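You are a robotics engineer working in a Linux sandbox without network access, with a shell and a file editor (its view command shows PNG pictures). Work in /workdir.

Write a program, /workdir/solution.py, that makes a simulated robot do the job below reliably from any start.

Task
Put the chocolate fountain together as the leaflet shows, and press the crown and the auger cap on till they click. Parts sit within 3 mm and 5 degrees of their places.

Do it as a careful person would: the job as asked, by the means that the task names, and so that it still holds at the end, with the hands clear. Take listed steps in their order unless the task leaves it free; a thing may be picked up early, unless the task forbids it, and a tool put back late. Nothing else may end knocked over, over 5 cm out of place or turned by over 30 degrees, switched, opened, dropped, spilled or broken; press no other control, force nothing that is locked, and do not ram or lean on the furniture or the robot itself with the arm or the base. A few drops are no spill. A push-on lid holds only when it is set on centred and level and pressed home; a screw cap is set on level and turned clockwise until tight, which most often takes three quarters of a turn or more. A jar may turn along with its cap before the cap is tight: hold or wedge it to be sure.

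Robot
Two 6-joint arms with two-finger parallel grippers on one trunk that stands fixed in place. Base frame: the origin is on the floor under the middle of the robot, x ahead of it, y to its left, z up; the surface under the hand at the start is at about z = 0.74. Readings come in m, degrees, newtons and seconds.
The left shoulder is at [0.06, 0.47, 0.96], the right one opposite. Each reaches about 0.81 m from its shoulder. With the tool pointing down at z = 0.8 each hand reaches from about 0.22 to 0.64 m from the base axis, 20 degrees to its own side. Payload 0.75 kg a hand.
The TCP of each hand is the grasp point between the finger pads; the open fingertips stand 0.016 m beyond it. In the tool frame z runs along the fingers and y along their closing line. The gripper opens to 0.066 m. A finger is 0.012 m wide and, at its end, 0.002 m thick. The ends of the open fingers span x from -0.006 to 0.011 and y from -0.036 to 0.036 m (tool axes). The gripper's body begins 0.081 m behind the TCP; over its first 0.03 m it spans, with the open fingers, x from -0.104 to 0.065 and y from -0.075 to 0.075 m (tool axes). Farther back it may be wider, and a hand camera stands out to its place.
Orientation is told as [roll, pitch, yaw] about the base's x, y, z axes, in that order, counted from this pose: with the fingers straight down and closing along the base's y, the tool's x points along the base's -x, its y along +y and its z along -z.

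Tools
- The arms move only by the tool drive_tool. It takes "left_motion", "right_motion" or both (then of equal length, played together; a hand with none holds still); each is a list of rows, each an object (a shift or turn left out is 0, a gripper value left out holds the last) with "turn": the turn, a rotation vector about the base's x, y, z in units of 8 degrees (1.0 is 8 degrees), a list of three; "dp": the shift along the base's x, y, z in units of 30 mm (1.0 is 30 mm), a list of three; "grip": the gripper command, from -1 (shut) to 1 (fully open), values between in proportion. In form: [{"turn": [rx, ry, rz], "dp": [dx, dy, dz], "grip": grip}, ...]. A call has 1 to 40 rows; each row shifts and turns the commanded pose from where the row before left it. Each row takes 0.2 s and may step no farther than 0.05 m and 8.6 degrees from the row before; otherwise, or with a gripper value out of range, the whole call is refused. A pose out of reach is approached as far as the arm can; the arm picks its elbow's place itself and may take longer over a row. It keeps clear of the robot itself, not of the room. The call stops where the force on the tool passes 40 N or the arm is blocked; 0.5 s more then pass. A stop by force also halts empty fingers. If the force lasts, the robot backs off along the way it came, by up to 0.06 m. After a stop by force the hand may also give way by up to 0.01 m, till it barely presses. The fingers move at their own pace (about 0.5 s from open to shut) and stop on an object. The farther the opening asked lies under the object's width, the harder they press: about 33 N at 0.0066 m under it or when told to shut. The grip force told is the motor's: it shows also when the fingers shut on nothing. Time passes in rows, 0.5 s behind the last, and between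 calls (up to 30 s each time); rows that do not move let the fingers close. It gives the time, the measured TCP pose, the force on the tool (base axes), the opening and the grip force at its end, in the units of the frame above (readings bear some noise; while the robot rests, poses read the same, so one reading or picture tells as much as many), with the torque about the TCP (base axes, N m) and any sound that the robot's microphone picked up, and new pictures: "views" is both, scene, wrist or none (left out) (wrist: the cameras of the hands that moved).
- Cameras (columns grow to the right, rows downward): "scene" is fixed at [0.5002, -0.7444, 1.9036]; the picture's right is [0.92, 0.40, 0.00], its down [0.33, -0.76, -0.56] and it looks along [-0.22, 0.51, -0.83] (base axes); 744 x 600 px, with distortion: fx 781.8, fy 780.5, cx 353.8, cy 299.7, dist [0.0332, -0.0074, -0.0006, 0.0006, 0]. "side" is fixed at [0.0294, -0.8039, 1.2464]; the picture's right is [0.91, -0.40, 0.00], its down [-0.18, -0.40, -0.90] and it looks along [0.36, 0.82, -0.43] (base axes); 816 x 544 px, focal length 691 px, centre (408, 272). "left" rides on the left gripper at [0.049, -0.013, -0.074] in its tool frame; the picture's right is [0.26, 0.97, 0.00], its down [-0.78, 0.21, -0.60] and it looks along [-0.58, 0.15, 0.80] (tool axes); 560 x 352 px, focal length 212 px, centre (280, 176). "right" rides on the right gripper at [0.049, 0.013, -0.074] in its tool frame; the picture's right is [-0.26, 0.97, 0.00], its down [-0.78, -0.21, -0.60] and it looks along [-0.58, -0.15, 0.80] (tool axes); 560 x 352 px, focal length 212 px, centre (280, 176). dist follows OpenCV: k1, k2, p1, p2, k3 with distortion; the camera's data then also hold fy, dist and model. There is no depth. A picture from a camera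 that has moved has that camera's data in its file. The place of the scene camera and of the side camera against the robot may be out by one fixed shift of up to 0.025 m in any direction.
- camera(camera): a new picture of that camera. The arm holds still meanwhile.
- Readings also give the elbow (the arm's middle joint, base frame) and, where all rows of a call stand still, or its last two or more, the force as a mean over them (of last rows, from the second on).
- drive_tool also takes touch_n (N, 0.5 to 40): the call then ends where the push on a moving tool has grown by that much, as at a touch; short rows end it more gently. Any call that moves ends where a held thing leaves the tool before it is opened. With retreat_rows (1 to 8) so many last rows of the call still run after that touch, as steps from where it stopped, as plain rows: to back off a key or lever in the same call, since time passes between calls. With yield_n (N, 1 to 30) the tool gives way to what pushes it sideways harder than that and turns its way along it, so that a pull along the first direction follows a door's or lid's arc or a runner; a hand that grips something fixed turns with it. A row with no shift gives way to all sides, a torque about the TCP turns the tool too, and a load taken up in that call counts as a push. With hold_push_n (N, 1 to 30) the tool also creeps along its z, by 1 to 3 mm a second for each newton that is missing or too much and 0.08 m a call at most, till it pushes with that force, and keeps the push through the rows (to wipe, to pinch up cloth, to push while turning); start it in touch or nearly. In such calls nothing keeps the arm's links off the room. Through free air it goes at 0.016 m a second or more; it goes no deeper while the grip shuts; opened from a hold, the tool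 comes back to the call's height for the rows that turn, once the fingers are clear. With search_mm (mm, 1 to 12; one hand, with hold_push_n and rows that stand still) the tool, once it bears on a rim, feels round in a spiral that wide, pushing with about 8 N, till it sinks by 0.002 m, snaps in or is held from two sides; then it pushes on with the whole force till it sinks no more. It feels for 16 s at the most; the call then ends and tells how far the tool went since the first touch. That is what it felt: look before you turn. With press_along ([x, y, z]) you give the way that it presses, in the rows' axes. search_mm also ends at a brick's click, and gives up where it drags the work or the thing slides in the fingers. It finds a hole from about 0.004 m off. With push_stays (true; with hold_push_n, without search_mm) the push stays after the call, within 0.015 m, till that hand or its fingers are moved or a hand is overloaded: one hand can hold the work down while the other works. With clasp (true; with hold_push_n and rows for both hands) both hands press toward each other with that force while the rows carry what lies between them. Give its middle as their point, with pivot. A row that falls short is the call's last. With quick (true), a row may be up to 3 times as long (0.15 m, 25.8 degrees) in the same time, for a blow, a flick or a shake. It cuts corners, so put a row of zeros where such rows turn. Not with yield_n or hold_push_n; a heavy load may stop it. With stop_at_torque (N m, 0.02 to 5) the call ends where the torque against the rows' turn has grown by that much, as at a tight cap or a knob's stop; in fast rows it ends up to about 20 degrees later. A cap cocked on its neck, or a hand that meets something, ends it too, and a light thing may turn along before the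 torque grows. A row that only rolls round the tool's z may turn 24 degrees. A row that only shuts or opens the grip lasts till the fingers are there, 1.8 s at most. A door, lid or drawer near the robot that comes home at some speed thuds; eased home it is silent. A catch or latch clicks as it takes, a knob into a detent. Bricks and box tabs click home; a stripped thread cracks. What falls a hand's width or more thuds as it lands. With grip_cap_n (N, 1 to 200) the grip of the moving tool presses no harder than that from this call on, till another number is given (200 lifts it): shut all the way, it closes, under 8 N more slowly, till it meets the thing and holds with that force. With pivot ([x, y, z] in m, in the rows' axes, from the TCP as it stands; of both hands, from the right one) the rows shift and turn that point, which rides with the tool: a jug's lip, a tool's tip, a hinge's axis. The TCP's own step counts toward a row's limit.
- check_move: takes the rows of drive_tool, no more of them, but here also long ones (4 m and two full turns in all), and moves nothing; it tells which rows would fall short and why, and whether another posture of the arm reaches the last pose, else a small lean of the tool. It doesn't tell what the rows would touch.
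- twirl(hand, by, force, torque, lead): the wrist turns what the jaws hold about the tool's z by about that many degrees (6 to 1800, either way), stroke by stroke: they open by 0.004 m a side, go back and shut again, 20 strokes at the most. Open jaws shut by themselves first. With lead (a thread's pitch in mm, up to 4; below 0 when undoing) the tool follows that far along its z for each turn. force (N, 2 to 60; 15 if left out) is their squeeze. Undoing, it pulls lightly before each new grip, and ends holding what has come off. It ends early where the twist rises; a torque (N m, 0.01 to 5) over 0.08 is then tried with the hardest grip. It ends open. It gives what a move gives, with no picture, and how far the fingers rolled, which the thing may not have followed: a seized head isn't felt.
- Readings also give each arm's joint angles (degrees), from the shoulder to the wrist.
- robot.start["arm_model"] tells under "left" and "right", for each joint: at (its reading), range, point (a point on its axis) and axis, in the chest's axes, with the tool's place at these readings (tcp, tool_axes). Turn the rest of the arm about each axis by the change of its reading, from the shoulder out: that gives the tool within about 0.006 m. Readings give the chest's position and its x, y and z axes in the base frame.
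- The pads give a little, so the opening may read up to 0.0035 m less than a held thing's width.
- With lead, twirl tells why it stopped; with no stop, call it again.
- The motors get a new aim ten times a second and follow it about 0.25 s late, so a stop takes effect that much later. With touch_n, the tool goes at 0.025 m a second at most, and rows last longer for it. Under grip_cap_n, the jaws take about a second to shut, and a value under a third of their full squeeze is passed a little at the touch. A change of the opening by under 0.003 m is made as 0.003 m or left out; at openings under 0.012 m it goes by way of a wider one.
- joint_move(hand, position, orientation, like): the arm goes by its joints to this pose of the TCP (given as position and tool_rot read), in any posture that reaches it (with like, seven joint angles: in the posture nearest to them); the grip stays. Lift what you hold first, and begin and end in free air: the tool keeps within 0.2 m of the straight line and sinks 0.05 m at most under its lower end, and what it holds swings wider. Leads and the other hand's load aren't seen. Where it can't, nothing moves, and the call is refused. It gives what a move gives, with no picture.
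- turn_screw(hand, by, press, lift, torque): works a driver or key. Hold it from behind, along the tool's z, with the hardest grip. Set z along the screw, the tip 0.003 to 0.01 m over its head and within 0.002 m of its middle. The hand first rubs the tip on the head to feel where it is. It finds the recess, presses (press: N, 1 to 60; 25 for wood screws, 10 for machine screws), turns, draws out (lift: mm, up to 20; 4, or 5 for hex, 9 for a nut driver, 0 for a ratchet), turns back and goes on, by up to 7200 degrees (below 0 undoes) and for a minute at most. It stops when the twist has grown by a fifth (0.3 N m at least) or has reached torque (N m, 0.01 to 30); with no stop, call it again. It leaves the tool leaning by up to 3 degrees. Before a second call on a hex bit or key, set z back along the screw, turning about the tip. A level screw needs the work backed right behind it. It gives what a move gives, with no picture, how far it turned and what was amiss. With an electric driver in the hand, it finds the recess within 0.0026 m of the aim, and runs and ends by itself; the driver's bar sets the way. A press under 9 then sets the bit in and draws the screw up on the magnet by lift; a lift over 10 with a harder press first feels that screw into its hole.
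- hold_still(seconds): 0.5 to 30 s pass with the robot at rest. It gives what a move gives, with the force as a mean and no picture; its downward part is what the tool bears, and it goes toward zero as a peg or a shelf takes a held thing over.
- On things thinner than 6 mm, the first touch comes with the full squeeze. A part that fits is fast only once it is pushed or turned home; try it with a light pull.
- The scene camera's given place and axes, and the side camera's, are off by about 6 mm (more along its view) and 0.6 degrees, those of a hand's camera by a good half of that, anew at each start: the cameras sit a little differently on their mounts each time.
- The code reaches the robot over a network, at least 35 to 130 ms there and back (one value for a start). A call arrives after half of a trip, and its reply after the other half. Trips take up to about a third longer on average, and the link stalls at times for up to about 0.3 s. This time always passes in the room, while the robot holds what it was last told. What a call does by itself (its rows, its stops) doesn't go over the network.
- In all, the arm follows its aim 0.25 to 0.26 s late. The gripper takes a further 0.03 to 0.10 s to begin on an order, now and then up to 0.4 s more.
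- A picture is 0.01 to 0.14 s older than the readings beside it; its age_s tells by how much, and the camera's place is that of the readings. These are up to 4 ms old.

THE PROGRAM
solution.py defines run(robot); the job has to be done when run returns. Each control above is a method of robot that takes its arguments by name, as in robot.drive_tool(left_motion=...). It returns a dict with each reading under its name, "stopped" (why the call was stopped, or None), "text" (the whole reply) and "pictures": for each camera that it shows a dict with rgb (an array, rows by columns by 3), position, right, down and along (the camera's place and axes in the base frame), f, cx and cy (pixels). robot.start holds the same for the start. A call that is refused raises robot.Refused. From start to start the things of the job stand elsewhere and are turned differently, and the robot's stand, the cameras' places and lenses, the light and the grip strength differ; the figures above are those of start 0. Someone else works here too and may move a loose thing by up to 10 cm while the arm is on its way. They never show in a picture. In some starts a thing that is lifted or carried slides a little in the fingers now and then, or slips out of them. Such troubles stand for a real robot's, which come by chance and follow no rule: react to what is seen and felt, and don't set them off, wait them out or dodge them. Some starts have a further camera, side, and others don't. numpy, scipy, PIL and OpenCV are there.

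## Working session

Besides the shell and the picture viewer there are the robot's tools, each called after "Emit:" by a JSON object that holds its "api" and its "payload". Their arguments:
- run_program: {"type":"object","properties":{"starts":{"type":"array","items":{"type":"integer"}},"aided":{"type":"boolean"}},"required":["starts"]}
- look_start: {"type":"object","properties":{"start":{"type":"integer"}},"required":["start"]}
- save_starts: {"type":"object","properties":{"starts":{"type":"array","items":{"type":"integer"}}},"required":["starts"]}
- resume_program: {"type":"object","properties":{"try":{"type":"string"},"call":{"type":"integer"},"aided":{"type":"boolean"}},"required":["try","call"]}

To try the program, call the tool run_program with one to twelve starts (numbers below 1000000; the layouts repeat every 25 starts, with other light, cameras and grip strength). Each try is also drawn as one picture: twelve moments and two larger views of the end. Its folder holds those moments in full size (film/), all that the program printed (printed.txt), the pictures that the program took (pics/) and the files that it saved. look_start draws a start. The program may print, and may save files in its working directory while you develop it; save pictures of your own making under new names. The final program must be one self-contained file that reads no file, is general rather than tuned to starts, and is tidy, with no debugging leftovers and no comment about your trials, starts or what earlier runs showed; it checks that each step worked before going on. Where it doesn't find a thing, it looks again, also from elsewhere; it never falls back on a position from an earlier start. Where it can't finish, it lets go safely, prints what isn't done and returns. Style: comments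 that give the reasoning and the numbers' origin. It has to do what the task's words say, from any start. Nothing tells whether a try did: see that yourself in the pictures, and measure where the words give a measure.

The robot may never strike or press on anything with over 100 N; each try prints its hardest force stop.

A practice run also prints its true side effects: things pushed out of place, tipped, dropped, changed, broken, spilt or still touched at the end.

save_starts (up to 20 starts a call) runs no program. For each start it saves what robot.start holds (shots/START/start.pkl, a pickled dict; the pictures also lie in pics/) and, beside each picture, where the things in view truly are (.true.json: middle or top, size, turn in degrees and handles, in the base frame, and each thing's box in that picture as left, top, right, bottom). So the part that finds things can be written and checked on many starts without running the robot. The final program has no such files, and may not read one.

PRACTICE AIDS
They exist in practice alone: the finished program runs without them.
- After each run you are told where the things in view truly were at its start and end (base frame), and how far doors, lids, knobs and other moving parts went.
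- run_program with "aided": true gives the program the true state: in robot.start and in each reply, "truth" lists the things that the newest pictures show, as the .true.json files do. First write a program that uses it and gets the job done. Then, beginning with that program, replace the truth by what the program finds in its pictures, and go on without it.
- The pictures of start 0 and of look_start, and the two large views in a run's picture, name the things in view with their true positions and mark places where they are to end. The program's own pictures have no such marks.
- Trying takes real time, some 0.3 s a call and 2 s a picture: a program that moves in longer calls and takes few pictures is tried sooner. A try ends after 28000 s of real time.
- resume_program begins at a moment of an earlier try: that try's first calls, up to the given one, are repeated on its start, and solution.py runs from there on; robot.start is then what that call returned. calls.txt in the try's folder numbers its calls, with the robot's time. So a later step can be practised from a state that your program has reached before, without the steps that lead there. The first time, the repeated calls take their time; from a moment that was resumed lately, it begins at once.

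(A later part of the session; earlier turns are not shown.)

```bash
cd /workdir; ls; wc -l src/*.py dev/*.py; cat src/a_head.py src/b_fit.py
```

```text
__pycache__
dev
pics
runs
shots
solution.py
src
start0
truth.txt
   36 src/a_head.py
  367 src/b_fit.py
   46 src/c_model.py
  226 src/d_arm.py
  189 src/e_see.py
   13 dev/det1.py
   35 dev/e1.py
   55 dev/e2.py
   16 dev/e3.py
    8 dev/e4.py
   31 dev/err1.py
   30 dev/err2.py
   86 dev/explib.py
   15 dev/fing0.py
   10 dev/fing1.py
   20 dev/fing2.py
   49 dev/fing3.py
   14 dev/fing4.py
   36 dev/geo.py
   51 dev/geo2.py
   19 dev/geo3.py
   44 dev/geo4.py
   13 dev/mont.py
   22 dev/rec.py
   77 dev/vis.py
    9 dev/z1.py
   16 dev/zoom.py
 1533 total
import cv2
import numpy as np
from scipy.linalg import block_diag
from scipy.spatial import ConvexHull
from scipy.spatial.transform import Rotation

MM = 1e-3
DEG = np.pi / 180
UP = np.array([0.0, 0.0, 1.0])


def unit(v):
    return v / np.linalg.norm(v, axis=-1, keepdims=True)


def rot(vector):
    """Rotation matrix of a rotation vector."""
    return cv2.Rodrigues(np.asarray(vector, float))[0]


def rotvec(matrix):
    return Rotation.from_matrix(matrix).as_rotvec()


def rot_x(a):
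    return rot([a, 0, 0])


def rot_y(a):
    return rot([0, a, 0])


def rot_z(a):
    return rot([0, 0, a])


# ---------------------------------------------------------------------------
# Fitting shapes to pictures
# ---------------------------------------------------------------------------

class Frame:
    """A pose relative to a parent frame (or the world) that a fit may move.

    `spread` says how far: six standard deviations (shift, then turn, in the
    parent's axes) or their covariance.  Without it the frame stays as it is.
    """

    def __init__(self, R=None, t=(0, 0, 0), parent=None, spread=None, shape=None):
        self.R = np.eye(3) if R is None else np.array(R, float)
        self.t = np.array(t, float)
        self.parent, self.shape = parent, shape
        self.expect(spread)

    def expect(self, spread):
        """Take the present pose as the expected one."""
        self.R0, self.t0, self.cov = self.R.copy(), self.t.copy(), None
        if spread is not None:
            spread = np.asarray(spread, float)
            self.cov = np.diag(spread ** 2) if spread.ndim == 1 else spread

    def offset(self):
        return np.r_[self.t - self.t0, rotvec(self.R @ self.R0.T)]

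    def world(self):
        if self.parent is None:
            return self.R, self.t
        R, t = self.parent.world()
        return R @ self.R, R @ self.t + t

    def chain(self):
        return [self] + (self.parent.chain() if self.parent else [])


class Turned:
    """A solid of revolution about z.

    The profile lists (radius, height) in mm, up the outside and down the
    inside.  A third entry of 0 marks a corner that shows no line of its own.
    """

    def __init__(self, profile):
        self.rz = np.array([p[:2] for p in profile], float) * MM
        self.sharp = np.array([len(p) < 3 for p in profile])
        self.side = np.diff(self.rz, axis=0)
        self.normal = unit(np.c_[self.side[:, 1], -self.side[:, 0]])
        self.radius, self.height = self.rz.max(axis=0)
        self.middle, self.bound = self.height / 2 * UP, np.hypot(self.radius, self.height / 2)

    def edges(self, eye, step):
        """Points and tangents of the rims and outlines that face the eye, and their place on the profile."""
        rho, bearing = np.hypot(eye[0], eye[1]), np.arctan2(eye[1], eye[0])
        r, z = self.rz.T
        last = len(self.side) - 1
        count = np.where(r > 0, np.clip(2 * np.pi * r / step, 12, 140), 0).astype(int)
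        corner = np.repeat(np.arange(len(r)), count)
        phi = np.concatenate([np.arange(n) * 2 * np.pi / max(n, 1) for n in count])
        to_eye = np.c_[rho * np.cos(phi) - r[corner], eye[2] - z[corner]]
        before = (self.normal[np.clip(corner - 1, 0, last)] * to_eye).sum(1) > 0
        after = (self.normal[np.clip(corner, 0, last)] * to_eye).sum(1) > 0
        keep = (before != after) | (self.sharp[corner] & before)
        rims = keep.sum()
        where, phi = [corner[keep].astype(float)], [phi[keep]]
        for i, (n_r, n_z) in enumerate(self.normal):
            if n_r > 0.05:
                grazing = (r[i] - n_z / n_r * (eye[2] - z[i])) / max(rho, 1e-6)
                if abs(grazing) < 1:
                    n = int(np.clip(np.linalg.norm(self.side[i]) / step, 1, 40))
                    where.append(np.tile(i + (np.arange(n) + 0.5) / n, 2))
                    phi.append(np.repeat([np.arccos(grazing), -np.arccos(grazing)], n))
        where, phi = np.concatenate(where), np.concatenate(phi) + bearing
        index = np.arange(len(r))
        c, s, radius = np.cos(phi), np.sin(phi), np.interp(where, index, r)
        points = np.c_[radius * c, radius * s, np.interp(where, index, z)]
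        side = self.side[np.minimum(where.astype(int), last)]
        tangents = unit(np.c_[side[:, 0] * c, side[:, 0] * s, side[:, 1]])
        tangents[:rims] = np.c_[-s, c, 0 * c][:rims]
        return points, tangents, where

    def hides(self, eye, points, margin=1.5 * MM):
        """Whether the way from the eye to each point meets the surface."""
        ray = points - eye
        end = (1 - margin / np.linalg.norm(ray, axis=1))[:, None]
        n_r, n_z = self.normal.T
        k0 = (self.normal * self.rz[:-1]).sum(1) - n_z * eye[2]
        k1 = -n_z * ray[:, 2:]
        flat_a, flat_b = (ray[:, :2] ** 2).sum(1)[:, None], (ray[:, :2] @ eye[:2])[:, None]
        flat_c = eye[:2] @ eye[:2]
        a = n_r ** 2 * flat_a - k1 ** 2
        b = n_r ** 2 * flat_b - k0 * k1
        disc = b * b - a * (n_r ** 2 * flat_c - k0 ** 2)
        disc = np.where(abs(n_r) < 1e-9, 0, disc)
        root = np.sqrt(np.maximum(disc, 0))
        a = np.where(abs(a) < 1e-18, 1e-18, a)
        hit = np.zeros(len(points), bool)
        for s in ((-b - root) / a, (-b + root) / a):
            d_r = np.sqrt(np.maximum(flat_c + s * (2 * flat_b + s * flat_a), 0)) - self.rz[:-1, 0]
            d_z = eye[2] + s * ray[:, 2:] - self.rz[:-1, 1]
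            along = (d_r * self.side[:, 0] + d_z * self.side[:, 1]) / (self.side ** 2).sum(1)
            on_cone = abs(d_r * n_r + d_z * n_z) < 1e-5
            hit |= ((disc >= 0) & (s > 0) & (s < end) & (along >= 0) & (along <= 1) & on_cone).any(1)
        return hit


class Screw(Turned):
    """A turned core with a thin right-handed flight round it: its radius, first and last height, pitch (mm)."""

    THICKNESS = 1.6 * MM

    def __init__(self, profile, radius, low, high, pitch):
        super().__init__(profile)
        self.radius, self.low, self.high, self.pitch = np.multiply([radius, low, high, pitch], MM)

    def edges(self, eye, step):
        points, tangents, where = super().edges(eye, step)
        turns = (self.high - self.low) / self.pitch
        share = np.linspace(0, turns, int(turns * np.clip(2 * np.pi * self.radius / step, 10, 40)))
        c, s, z = np.cos(2 * np.pi * share), np.sin(2 * np.pi * share), self.low + self.pitch * share
        # Of the rim's two edges the one that stands out against what lies behind is taken.
        rim = np.c_[self.radius * c, self.radius * s, z]
        outward = np.sign(((eye - rim)[:, :2] * rim[:, :2]).sum(1))
        rim[:, 2] -= outward * np.sign(eye[2] - z) * self.THICKNESS / 2
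        along = unit(np.c_[-s, c, 0 * z + self.pitch / (2 * np.pi * self.radius)])
        return np.vstack([points, rim]), np.vstack([tangents, along]), np.r_[where, -1 - share]

    def hides(self, eye, points, margin=1.5 * MM):
        ray = points - eye
        a, b = (ray[:, :2] ** 2).sum(1) + 1e-12, ray[:, :2] @ eye[:2]
        root = np.sqrt(np.maximum(b * b - a * (eye[:2] @ eye[:2] - self.radius ** 2), 0))
        end = 1 - 2 * margin / np.linalg.norm(ray, axis=1)
        enter, leave = np.clip((-b - root) / a, 0, end), np.clip((-b + root) / a, 0, end)
        way = eye + np.linspace(enter, leave, 5)[..., None] * ray
        turn = np.unwrap(np.arctan2(way[..., 1], way[..., 0]), axis=0) / (2 * np.pi)
        layer = np.floor((way[..., 2] - self.low) / self.pitch - turn)
        within = (way[1:, :, 2] + way[:-1, :, 2] > 2 * self.low) & (way[1:, :, 2] + way[:-1, :, 2] < 2 * self.high)
        return super().hides(eye, points, margin) | ((layer[1:] != layer[:-1]) & within).any(0)


class Block:
    """A convex solid that hides what lies behind it, with some straight edges to fit."""

    def __init__(self, corners, lines=()):
        self.corners = np.array(corners, float) * MM
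        self.planes = ConvexHull(self.corners).equations
        self.middle = self.corners.mean(0)
        self.bound = np.linalg.norm(self.corners - self.middle, axis=1).max()
        self.lines = np.array(lines, float).reshape(-1, 2, 3) * MM

    def edges(self, eye, step):
        points, tangents, where = [np.zeros((0, 3))], [np.zeros((0, 3))], [np.zeros(0)]
        for i, (a, b) in enumerate(self.lines):
            share = np.linspace(0.12, 0.88, int(np.clip(np.linalg.norm(b - a) / step, 8, 30)))
            points.append(a + share[:, None] * (b - a))
            tangents.append(np.tile(unit(b - a), (len(share), 1)))
            where.append(i + share)
        return np.vstack(points), np.vstack(tangents), np.concatenate(where)

    def hides(self, eye, points, margin=0.5 * MM):
        """Whether the way from the eye to each point passes within the margin of the solid."""
        outside = self.planes[:, :3] @ eye + self.planes[:, 3] - margin
        rate = (points - eye) @ self.planes[:, :3].T
        cross = -outside / np.where(abs(rate) < 1e-12, 1e-12, rate)
        enter = np.where(rate < 0, cross, 0).max(1)
        leave = np.where(rate >= 0, cross, 1).min(1)
        return np.maximum(enter, 0) < np.minimum(leave, 1)


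class View:
    """A picture and the frame of its camera (x right, y down, z along the view)."""

    def __init__(self, picture, frame=None):
        self.rgb = np.asarray(picture["rgb"], np.float32) / 255
        self.focal = np.array([picture["f"], picture.get("fy", picture["f"])], float)
        self.centre = np.array([picture["cx"], picture["cy"]], float) - 0.5   # pixel centres are whole numbers
        self.dist = picture.get("dist")
        axes = np.array([picture[k] for k in ("right", "down", "along")], float).T
        self.frame = frame or Frame(Rotation.from_matrix(axes).as_matrix(), picture["position"])
        self.size = np.array(self.rgb.shape[1::-1])
        self.fingers, self.cache = [], {}

    def project(self, points):
        """Pixels of world points; what is behind the camera lands far outside."""
        R, t = self.frame.world()
        local = (points - t) @ R
        xy = local[..., :2] / np.maximum(local[..., 2:], 1e-3)
        if self.dist is not None:
            square = np.minimum((xy ** 2).sum(-1, keepdims=True), 1)
            xy = xy * (1 + square * (self.dist[0] + square * self.dist[1]))
        return np.where(local[..., 2:] > 0.01, xy * self.focal + self.centre, -1e4)

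    def inside(self, pixels, border=2):
        return ((pixels >= border) & (pixels <= self.size - 1 - border)).all(-1)

    def sample(self, pixels, image=None):
        """Colours (or the values of another image of this size) at an array of pixels."""
        image = self.rgb if image is None else image
        flat = np.asarray(pixels, np.float32).reshape(-1, 2)
        grid = np.resize(flat, (len(flat) // 1024 + 1, 1024, 2))
        values = cv2.remap(image, grid, None, cv2.INTER_LINEAR, borderMode=cv2.BORDER_REPLICATE)
        return values.reshape((-1,) + image.shape[2:])[:len(flat)].reshape(pixels.shape[:-1] + image.shape[2:])

    def gradients(self, blur):
        """Products of the colour gradients (xx, xy, yy), relative to the brightness."""
        if blur not in self.cache:
            smooth = cv2.GaussianBlur(self.rgb, (0, 0), blur)
            level = 0.25 + smooth.mean(2, keepdims=True)
            x, y = (cv2.Sobel(smooth, -1, i, 1 - i, scale=1 / 8) / level for i in (1, 0))
            self.cache[blur] = np.dstack([(x * x).mean(2), (x * y).mean(2), (y * y).mean(2)])
        return self.cache[blur]

    def clear(self, points, bodies=()):
        """Which of these points neither the bodies nor the camera's own fingers hide."""
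        eye = self.frame.world()[1]
        rays, seen = unit(points - eye), np.ones(len(points), bool)
        for body in self.fingers + list(bodies):
            R, t = body.world()
            middle = t + R @ body.shape.middle - eye
            near = seen & (middle @ middle - (rays @ middle) ** 2 < (body.shape.bound + MM) ** 2)
            if near.any():
                seen[near] = ~body.shape.hides(R.T @ (eye - t), (points[near] - t) @ R)
        return seen

    def outline(self, body, others, spacing=3.0):
        """The edge points of a body that this view shows: world points, pixels, pixel normals, places."""
        R, t = body.world()
        eye = self.frame.world()[1]
        step = spacing * np.linalg.norm(eye - t) / self.focal[0]
        points, tangents, where = body.shape.edges(R.T @ (eye - t), step)
        points, tangents = points @ R.T + t, tangents @ R.T
        keep = self.inside(self.project(points), 3)
        others = [other for other in others if other is not body or isinstance(body.shape, Turned)]
        keep[keep] = self.clear(points[keep], others)
        points, pixels = points[keep], self.project(points[keep])
        along = unit(self.project(points + 1e-5 * tangents[keep]) - pixels + 1e-12)
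        return points, pixels, np.c_[along[:, 1], -along[:, 0]], where[keep]

    def contrast(self, pixels, normals, reach):
        """How fast the colour changes across each edge, every half pixel from -reach to reach."""
        offsets = np.arange(-2 * reach - 5, 2 * reach + 6) / 2
        lines = pixels[:, None] + offsets[:, None] * normals[:, None]
        sideways = 1.2 * np.c_[-normals[:, 1], normals[:, 0]][:, None]
        colour = sum(self.sample(lines + k * sideways) for k in (-1, 0, 1)) / 3
        slope = (3 * (colour[:, 4:-2] - colour[:, 2:-4]) + 2.5 * (colour[:, 5:-1] - colour[:, 1:-5])
                 + (colour[:, 6:] - colour[:, :-6])) / 11
        # Relative to the brightness, so that edges in the shade count as much as those in the light.
        level = 0.25 + colour.mean(axis=(1, 2))[:, None]
        return offsets[3:-3], np.sqrt((slope ** 2).mean(2)) / level

    def nearest_edges(self, pixels, normals, reach):
        """For each point the offset of the likeliest picture edge, and how clear it is (0 to 1)."""
        offsets, contrast = self.contrast(pixels, normals, int(np.ceil(reach)))
        before, middle, after = contrast[:, :-2], contrast[:, 1:-1], contrast[:, 2:]
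        peak = (middle >= before) & (middle > after)
        merit = peak * np.sqrt(middle) * np.exp(-(offsets[1:-1] / reach) ** 2)
        best = np.arange(len(pixels)), merit.argmax(1)
        a, b, c = before[best], middle[best], after[best]
        offset = offsets[1:-1][best[1]] + 0.25 * (a - c) / np.minimum(a - 2 * b + c, -1e-9) * peak[best]
        # Grain and wood figure stay under 0.012; from 0.04 on an edge is beyond doubt.
        return offset, peak[best] * np.clip((b - 0.012) / 0.028, 0, 1)


def best_shift(views, body, others, shifts, blur=1.2):
    """The one of these world shifts that lays the body's edges best on the views' edges, and how well."""
    total, count = np.zeros(len(shifts)), 0
    for view in views:
        points, _, normals, _ = view.outline(body, [body] + list(others), spacing=4.0)
        if len(points):
            pixels = view.project(points + shifts[:, None])
            xx, xy, yy = np.moveaxis(view.sample(pixels, view.gradients(blur)), -1, 0)
            n_x, n_y = normals.T
            across = np.sqrt(np.maximum(xx * n_x ** 2 + 2 * xy * n_x * n_y + yy * n_y ** 2, 0))
            along = np.sqrt(np.maximum(xx + yy - across ** 2, 0))
            clear = np.maximum(across - 1.5 * along, 0)   # an edge that runs another way doesn't count
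            total += (view.inside(pixels) * clear / (clear + 0.04 / blur)).sum(1)
            count += len(points)
    best = total.argmax()
    return shifts[best], total[best] / max(count, 1)


def lattice(*axes):
    """All combinations of steps along some axes, each given as (direction, half width, step)."""
    shifts = np.zeros((1, 3))
    for direction, half, step in axes:
        n = int(round(half / step))
        shifts = (shifts[:, None] + np.outer(np.arange(-n, n + 1) * step, direction)).reshape(-1, 3)
    return shifts


class Fit:
    """Moves the free frames until the bodies' edges lie on the edges in the views.

    `reaches` are the search widths in pixels, from coarse to fine; `blocks`
    are further bodies that only hide things.  `tied` names frames that err
    together, with their joint covariance.
    """

    PIXEL_NOISE = 1.0   # neighbouring points share their errors, so more than one point's own scatter

    def __init__(self, views, bodies, blocks=(), reaches=(6, 4, 3, 2, 1.5, 1.5), tied=((), np.eye(0))):
        self.views, self.bodies, self.blocks = views, list(bodies), list(blocks)
        self.free, spreads = list(tied[0]), [tied[1]]
        for frame in [f for end in self.bodies + [v.frame for v in views] for f in end.chain()]:
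            if frame.cov is not None and frame not in self.free:
                self.free.append(frame)
                spreads.append(frame.cov)
        self.prior = np.linalg.inv(block_diag(*spreads))
        for reach in reaches:
            self.match(reach)
            self.solve(reach)

    def match(self, reach):
        self.matches = []
        for view in self.views:
            for body in self.bodies:
                points, pixels, normals, where = view.outline(body, self.bodies + self.blocks)
                if len(points):
                    offset, clear = view.nearest_edges(pixels, normals, reach)
                    self.matches.append(dict(view=view, body=body, points=points, pixels=pixels, normals=normals,
                                             where=where, offset=offset, clear=clear))

    def jacobian(self, match):
        """Pixels that each edge point moves along its normal per unit of each free pose value."""
        view, points = match["view"], match["points"]
        R, t = view.frame.world()
        local, n = (points - t) @ R, match["normals"] * view.focal
        slope = np.c_[n, -(n * local[:, :2]).sum(1) / local[:, 2]] / local[:, 2:] @ R.T
        match["slope"] = slope
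        J = np.zeros((len(points), 6 * len(self.free)))
        for i, frame in enumerate(self.free):
            sign = (frame in match["body"].chain()) - (frame in view.frame.chain())
            if sign:
                axes = frame.parent.world()[0] if frame.parent else np.eye(3)
                J[:, 6 * i:6 * i + 6] = sign * np.c_[slope @ axes, np.cross(points - frame.world()[1], slope) @ axes]
        return J

    def solve(self, reach):
        pull = -self.prior @ np.concatenate([f.offset() for f in self.free])
        J = np.vstack([np.zeros((0, len(pull)))] + [self.jacobian(m) for m in self.matches])
        offset = np.concatenate([[]] + [m["offset"] for m in self.matches])
        clear = np.concatenate([[]] + [m["clear"] for m in self.matches])
        step = np.zeros(len(pull))
        for width in (0.7, 0.45, 0.3, 0.3):
            weight = clear / (1 + ((offset - J @ step) / (width * reach)) ** 2) ** 2 / self.PIXEL_NOISE ** 2
            normal = self.prior + J.T @ (weight[:, None] * J)
            step = np.linalg.solve(normal, pull + J.T @ (weight * offset))
        self.cov = np.linalg.inv(normal)
        rest = offset - J @ step
        for m in self.matches:
            m["rest"], rest = rest[:len(m["offset"])], rest[len(m["offset"]):]
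        for i, frame in enumerate(self.free):
            frame.t = frame.t + step[6 * i:6 * i + 3]
            frame.R = rot(step[6 * i + 3:6 * i + 6]) @ frame.R

    def spread(self, frame):
        i = 6 * self.free.index(frame)
        return self.cov[i:i + 6, i:i + 6]

    def support(self, body=None, view=None):
        """How many edge points found their edge, and their share of those in view."""
        chosen = [m for m in self.matches if body in (None, m["body"]) and view in (None, m["view"])]
        found = sum((m["clear"] * np.exp(-(m["rest"] / 0.8) ** 2)).sum() for m in chosen)
        return found, found / max(1, sum(len(m["rest"]) for m in chosen))
```

```bash
cd /workdir; cat src/c_model.py src/d_arm.py
```

```text
# ---------------------------------------------------------------------------
# The hands and the parts (mm, measured from close pictures)
# ---------------------------------------------------------------------------

SIDE = {"left": -1, "right": 1}

# The finger on the tool's +y side, shut.  Its three straight outlines (the tip
# and the two flanks) tell where the hand's camera sits against the fingers.
FINGER_LINES = np.array([[[9.58, 0, 15.66], [0.54, -0.16, 15.41]],
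                         [[-1.1, -0.1, 15.64], [-25.38, 6.61, -51.6]],
                         [[8.15, 2.18, 16.69], [17.81, 22.43, -30.63]]])
FINGER_BLADE = [[9.6, 0, 15.7], [-1.1, 0, 15.7], [8.6, 2.3, 16.3], [-1, 2.3, 16], [-28, 7.4, -59],
                [17.8, 22.5, -30.6], [18, 4.6, -30.6], [-21, 30, -55], [20, 7.4, -59], [20, 35, -59]]
FINGER_KNUCKLE = [[x, y, z] for y in (6, 36)
                  for x, z in ((18, -35), (27, -45), (28, -54), (21, -60), (21, -85), (-20, -85), (-20, -58))]
FINGER_BLOCKS = {s: (Block(np.multiply(FINGER_BLADE, [1, s, 1]), FINGER_LINES * [1, s, 1]),
                     Block(np.multiply(FINGER_KNUCKLE, [1, s, 1]))) for s in (-1, 1)}


def fingers(tool, opening):
    """The two blades and the two knuckles of a hand at this opening."""
    return [Frame(t=[0, s * opening / 2, 0], parent=tool, shape=FINGER_BLOCKS[s][i]) for i in (0, 1) for s in (-1, 1)]


def tier(rim, low, high):
    """A steel dome with a collar, from the dome's radius at its rim and at 6.5 and 12 mm."""
    return Turned([(18.8, 0, 0), (rim, 0), (low, 6.5, 0), (high, 12, 0), (22.8 + 0.38 * (rim - 22.8), 15.7, 0),
                   (23, 16.1), (23, 30), (18.8, 30), (18.8, 0, 0)])


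SHAPES = {
    "base": Turned([(0, 8), (64, 8), (61, 58, 0), (57, 68.5, 0), (70.5, 68.5), (77.2, 83.7, 0), (81, 90), (76, 90),
                    (70, 72.2), (14.5, 66), (14.5, 76.5, 0), (13, 78, 0), (4, 78, 0), (4, 101, 0), (3, 102, 0),
                    (0, 102)]),
    "bearing": Turned([(4.4, 0), (13.4, 0), (13.4, 8), (4.4, 8), (4.4, 0)]),
    "auger": Screw([(0, 0), (13.5, 0), (13.5, 17), (6.5, 17, 0), (6.5, 142), (2.9, 142, 0), (2.9, 177.6, 0),
                    (0, 177.6)], radius=13.3, low=18.2, high=134, pitch=16.9),
    "tower": Turned([(15, 0, 0), (22, 0), (22, 40), (18.1, 40), (18.1, 165, 0), (15.6, 168, 0), (14.9, 168),
                     (15, 0, 0)]),
    "large tier": tier(56, 53.6, 46.7),
    "medium tier": tier(46, 44.4, 39.4),
    "small tier": tier(36, 35.15, 32.2),
    "spacer": Turned([(18.8, 0.3), (23, 0.3), (23, 11.6), (18.8, 11.6), (18.8, 0.3)]),
    "crown": Turned([(0, 0), (22.5, 0), (22.5, 12.4, 0), (26, 22), (25, 22, 0), (21.15, 14), (3.6, 14), (3.6, 11, 0)]),
    "cap": Turned([(0, 0), (9, 0), (9, 15.2, 0), (6, 20), (0, 20)]),
}
# ---------------------------------------------------------------------------
# The arms
# ---------------------------------------------------------------------------

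# Lengths and joint ranges as in robot.start["arm_model"]; the ranges less a margin.
SHOULDER = np.array([0.06, 0.47, 0.96])
UPPER_ARM, FOREARM, HAND = np.array([0.06, 0.0, 0.30]), 0.30, 0.1998
LOWEST = np.radians([-170, -98, 6, -170, -100, -170])
HIGHEST = np.radians([170, 66, 174, 170, 121, 170])
FINGERS_DOWN = np.diag([-1.0, 1.0, -1.0])
WIDEST = 0.066
TCP = np.zeros(3)
STILL = {"dp": [0.0, 0.0, 0.0]}


def forward(shoulder, q):
    """Axes and place of the tool at these joint angles, and its Jacobian."""
    upper = rot_z(q[0]) @ rot_y(q[1])
    fore = upper @ rot_y(q[2] - np.pi / 2)
    wrist_axes = fore @ rot_x(q[3]) @ rot_y(q[4])
    elbow = shoulder + upper @ UPPER_ARM
    wrist = elbow + fore[:, 0] * FOREARM
    tcp = wrist + wrist_axes[:, 0] * HAND
    axes = np.array([UP, upper[:, 1], upper[:, 1], fore[:, 0], wrist_axes[:, 1], wrist_axes[:, 0]])
    levers = tcp - np.array([shoulder, shoulder, elbow, wrist, wrist, wrist])
    return wrist_axes @ rot_x(q[5]) @ rot_y(np.pi / 2), tcp, np.vstack([np.cross(axes, levers).T, axes.T])


def backward(shoulder, target, tilt, roll=0.0, point=TCP):
    """Joint angles that bring a point of the tool to the target, and whether it is well within reach.

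    The forearm is never rolled, so the hand points straight away from the
    shoulder, `tilt` above straight down.  As all parts are round that is
    freedom enough, and the wrist never has to flip.
    """
    lever = rot_y(-tilt) @ FINGERS_DOWN @ rot_z(roll) @ (point + HAND * UP)
    x, y, z = target - shoulder
    away = np.sqrt(max(x * x + y * y - lever[1] ** 2, 1e-6))
    out, up = away - lever[0], z - lever[2]
    a, b = np.linalg.norm(UPPER_ARM), FOREARM
    span = np.clip(np.hypot(out, up), 0.05, a + b - 2 * MM)
    upper = np.arctan2(up, out) + np.arccos((a * a + span * span - b * b) / (2 * a * span))
    fore = np.arctan2(up, out) - np.arccos((b * b + span * span - a * a) / (2 * b * span))
    lean = np.pi / 2 - upper - np.arctan2(UPPER_ARM[0], UPPER_ARM[2])
    q = np.array([np.arctan2(y, x) - np.arctan2(lever[1], away), lean, np.pi / 2 - fore - lean, 0,
                  np.pi / 2 + fore - tilt, roll])
    return q, bool(span < a + b - 12 * MM and (q > LOWEST).all() and (q < HIGHEST).all())


def upright(axis):
    """The tilt and roll at which this direction of the tool points up."""
    # With the fingers nearly straight down, rolling hardly moves the direction.
    roll = np.arctan2(axis[1], -axis[0]) if axis[0] < -0.15 else 0.0
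    turned = rot_z(roll) @ axis
    return np.arctan2(-turned[0], -turned[2]), roll


class Lag:
    """How far each joint comes to rest from its aim: it sags, and friction holds it back.

    Both grow with the weight that the joint bears.  The first guess (degrees)
    is a mean of step responses; a Kalman filter follows the arm at hand.
    """

    def __init__(self):
        self.terms = np.radians([[0, 0, 0.13, 0], [0.1, 1.22, 0.27, 0.6], [0.03, 0.33, 0.4, 0],
                                 [0, 0, 0.15, 0], [0.12, 0.3, 0.23, 0], [0, 0, 0.1, 0]])
        self.cov = np.tile(np.eye(4) * (0.08 * DEG) ** 2, (6, 1, 1))

    @staticmethod
    def factors(q, way):
        upper, fore, hand = np.sin(q[1] + 0.2), np.sin(q[1] + q[2]), np.sin(q[1] + q[2] + q[4])
        load = np.array([0, 0.8 * upper + 0.45 * fore + 0.1 * hand, fore + 0.25 * hand, 0, hand, 0])
        return np.c_[np.ones(6), load, -way, -way * abs(load)]

    def expected(self, q, way):
        return (self.factors(q, way) * self.terms).sum(1)

    def learn(self, q, way, lag, joints):
        factors, miss = self.factors(q, way), lag - self.expected(q, way)
        for j in np.flatnonzero(joints & (abs(miss) < 0.7 * DEG)):
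            self.cov[j] += np.eye(4) * (0.02 * DEG) ** 2
            gain = self.cov[j] @ factors[j] / (factors[j] @ self.cov[j] @ factors[j] + (0.13 * DEG) ** 2)
            self.terms[j] += gain * miss[j]
            self.cov[j] -= np.outer(gain, factors[j] @ self.cov[j])


class Rig:
    """The robot and its newest readings."""

    def __init__(self, robot):
        self.robot, self.reading = robot, dict(robot.start)
        self.arms = [Arm(self, name) for name in SIDE]

    def call(self, tool, **arguments):
        reply = getattr(self.robot, tool)(**arguments)
        self.reading.update(reply)
        return reply


class Arm:
    """One arm.  All its poses and joint angles are true ones: the readings plus the calibrated offsets."""

    def __init__(self, rig, name):
        self.rig, self.name, side = rig, name, SIDE[name]
        self.shoulder = SHOULDER * [1, -side, 1]
        self.mirror = np.array([side, 1, 1, side, 1, side])
        self.offset = np.zeros(6)
        self.lag = Lag()
        self.aim = None    # the commanded joint angles, as the robot counts them; None when not known
        self.mount = self.find_mount()

    def find_mount(self):
        """Where the camera sits on the hand: the fingers' outlines in the first picture tell."""
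        side = SIDE[self.name]
        along, right = unit(np.array([-0.577, -side * 0.153, 0.802])), np.array([-side * 0.256, 0.967, 0])
        right = unit(right - along * (right @ along))
        mount = Frame(np.c_[right, np.cross(along, right), along], [0.0485, side * 0.013, -0.0743],
                      spread=[3.5 * MM] * 3 + [0.25 * DEG] * 3)
        view = View(self.rig.reading["pictures"][self.name], mount)
        lines = FINGER_LINES + [0, self.opening() / 2 / MM, 0]
        tips = Frame(shape=Block(FINGER_BLADE, np.vstack([lines, lines * [1, -1, 1]])))
        shifts = lattice(([1, 0, 0], 11 * MM, MM), ([0, 1, 0], 11 * MM, MM), (UP, 9 * MM, 3 * MM))
        mount.t = mount.t - best_shift([view], tips, [], shifts, blur=2.0)[0]
        Fit([view], [tips])
        return mount.R, mount.t

    def opening(self):
        return self.rig.reading[self.name + "_grip_width"]

    def joints(self):
        """The joint angles; the position reading is finer than theirs and sharpens them."""
        q = np.radians(np.delete(self.rig.reading[self.name + "_joint angles"], 2)) * self.mirror
        _, tcp, J = forward(self.shoulder, q)
        return q + np.linalg.pinv(J[:3]) @ (self.rig.reading[self.name + "_position"] - tcp) + self.offset

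    def pose(self):
        return forward(self.shoulder, self.joints())[:2]

    def where(self, point=TCP):
        R, t = self.pose()
        return t + R @ point

    def attitude(self):
        q = self.joints()
        return np.pi - q[1] - q[2] - q[4], q[5]

    def outward(self, place):
        """The level direction from the shoulder to a place."""
        return unit((place - self.shoulder) * [1, 1, 0])

    def reaches(self, target, tilt, roll=0.0, point=TCP):
        return backward(self.shoulder, target, tilt, roll, point)[1]

    def swing(self, q):
        """Go by the joints; after this the robot's aim is known exactly."""
        aim = q - self.offset
        R, t, _ = forward(self.shoulder, aim)
        self.rig.call("joint_move", hand=self.name, position=t.tolist(),
                      orientation=Rotation.from_matrix(R @ FINGERS_DOWN).as_euler("xyz", degrees=True).tolist(),
                      like=np.insert(np.degrees(aim * self.mirror), 2, 0).tolist())
        self.aim = aim

    def drive(self, aims, opening=None, rest=0):
        """Send rows that take the aim through these joint angles."""
        R, t, _ = forward(self.shoulder, self.aim)
        rows = []
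        for aim in aims:
            next_R, next_t, _ = forward(self.shoulder, aim)
            rows.append({"dp": ((next_t - t) / 0.03).tolist(), "turn": (rotvec(next_R @ R.T) / (8 * DEG)).tolist()})
            R, t, self.aim = next_R, next_t, aim
        rows += [dict(STILL) for _ in range(rest)]
        if opening is not None:
            rows[0]["grip"] = float(np.clip(2 * opening / WIDEST - 1, -1, 1))
        for first in range(0, len(rows), 40):
            reply = self.rig.call("drive_tool", **{self.name + "_motion": rows[first:first + 40]})
        return reply

    def follow(self, path, free=True, **options):
        """Take the joints along a path, aiming ahead of it by what they are going to lag."""
        start = self.joints()
        at, aim, way, run, aims = start.copy(), self.aim.copy(), np.zeros(6), np.zeros(6), []
        for q in path:
            moves = abs(q - at) > 0.05 * DEG
            run = np.where(moves, np.where(np.sign(q - at) == way, run, 0) + abs(q - at), run)
            way = np.where(moves, np.sign(q - at), way)
            aim = np.where(moves, q - self.offset - self.lag.expected(q, way), aim)
            at = np.where(moves, q, at)
            aims.append(aim)
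        reply = self.drive(aims, **options)
        if free:
            self.lag.learn(at, way, self.joints() - self.offset - aim, run > 0.5 * DEG)
        return reply

    def move(self, target, tilt=None, roll=0.0, point=TCP, step=0.025, **options):
        """Take a point of the tool straight to the target, by `step` in each fifth of a second."""
        here, (tilt_now, roll_now) = self.where(point), self.attitude()
        tilt = tilt_now if tilt is None else tilt
        turn = backward(self.shoulder, target, tilt, roll, point)[0][0] - self.joints()[0]
        count = 1 + int(max(np.linalg.norm(target - here) / step,
                            np.linalg.norm([tilt - tilt_now, abs(roll - roll_now) + abs(turn)]) / (4.5 * DEG)))
        path = [backward(self.shoulder, here + s * (target - here), tilt_now + s * (tilt - tilt_now),
                         roll_now + s * (roll - roll_now), point)[0] for s in np.arange(1, count + 1) / count]
        return self.follow(path, **options)

    def settle(self, target, tilt, roll=0.0, point=TCP, within=0.7 * MM, tries=4, **options):
        """Move to the target and correct till the readings put the point there."""
        for _ in range(tries):
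            self.move(target, tilt, roll, point, **options)
            miss = target - self.where(point)
            if np.hypot(miss[0], miss[1]) < within and abs(miss[2]) < 2 * within:
                break

    def grip(self, opening):
        return self.drive([], opening=opening, rest=4)

    def look(self, spread=(1.2 * MM,) * 3 + (0.4 * DEG,) * 3):
        """A picture from the hand; `spread` is what the calibrated joints leave open about its pose."""
        picture = self.rig.call("camera", camera=self.name)["pictures"][self.name]
        tool = Frame(*self.pose(), spread=spread)
        view = View(picture, Frame(*self.mount, parent=tool))
        view.arm, view.tool, view.fingers = self, tool, fingers(tool, self.opening())
        view.read = self.joints() - self.offset
        return view
```

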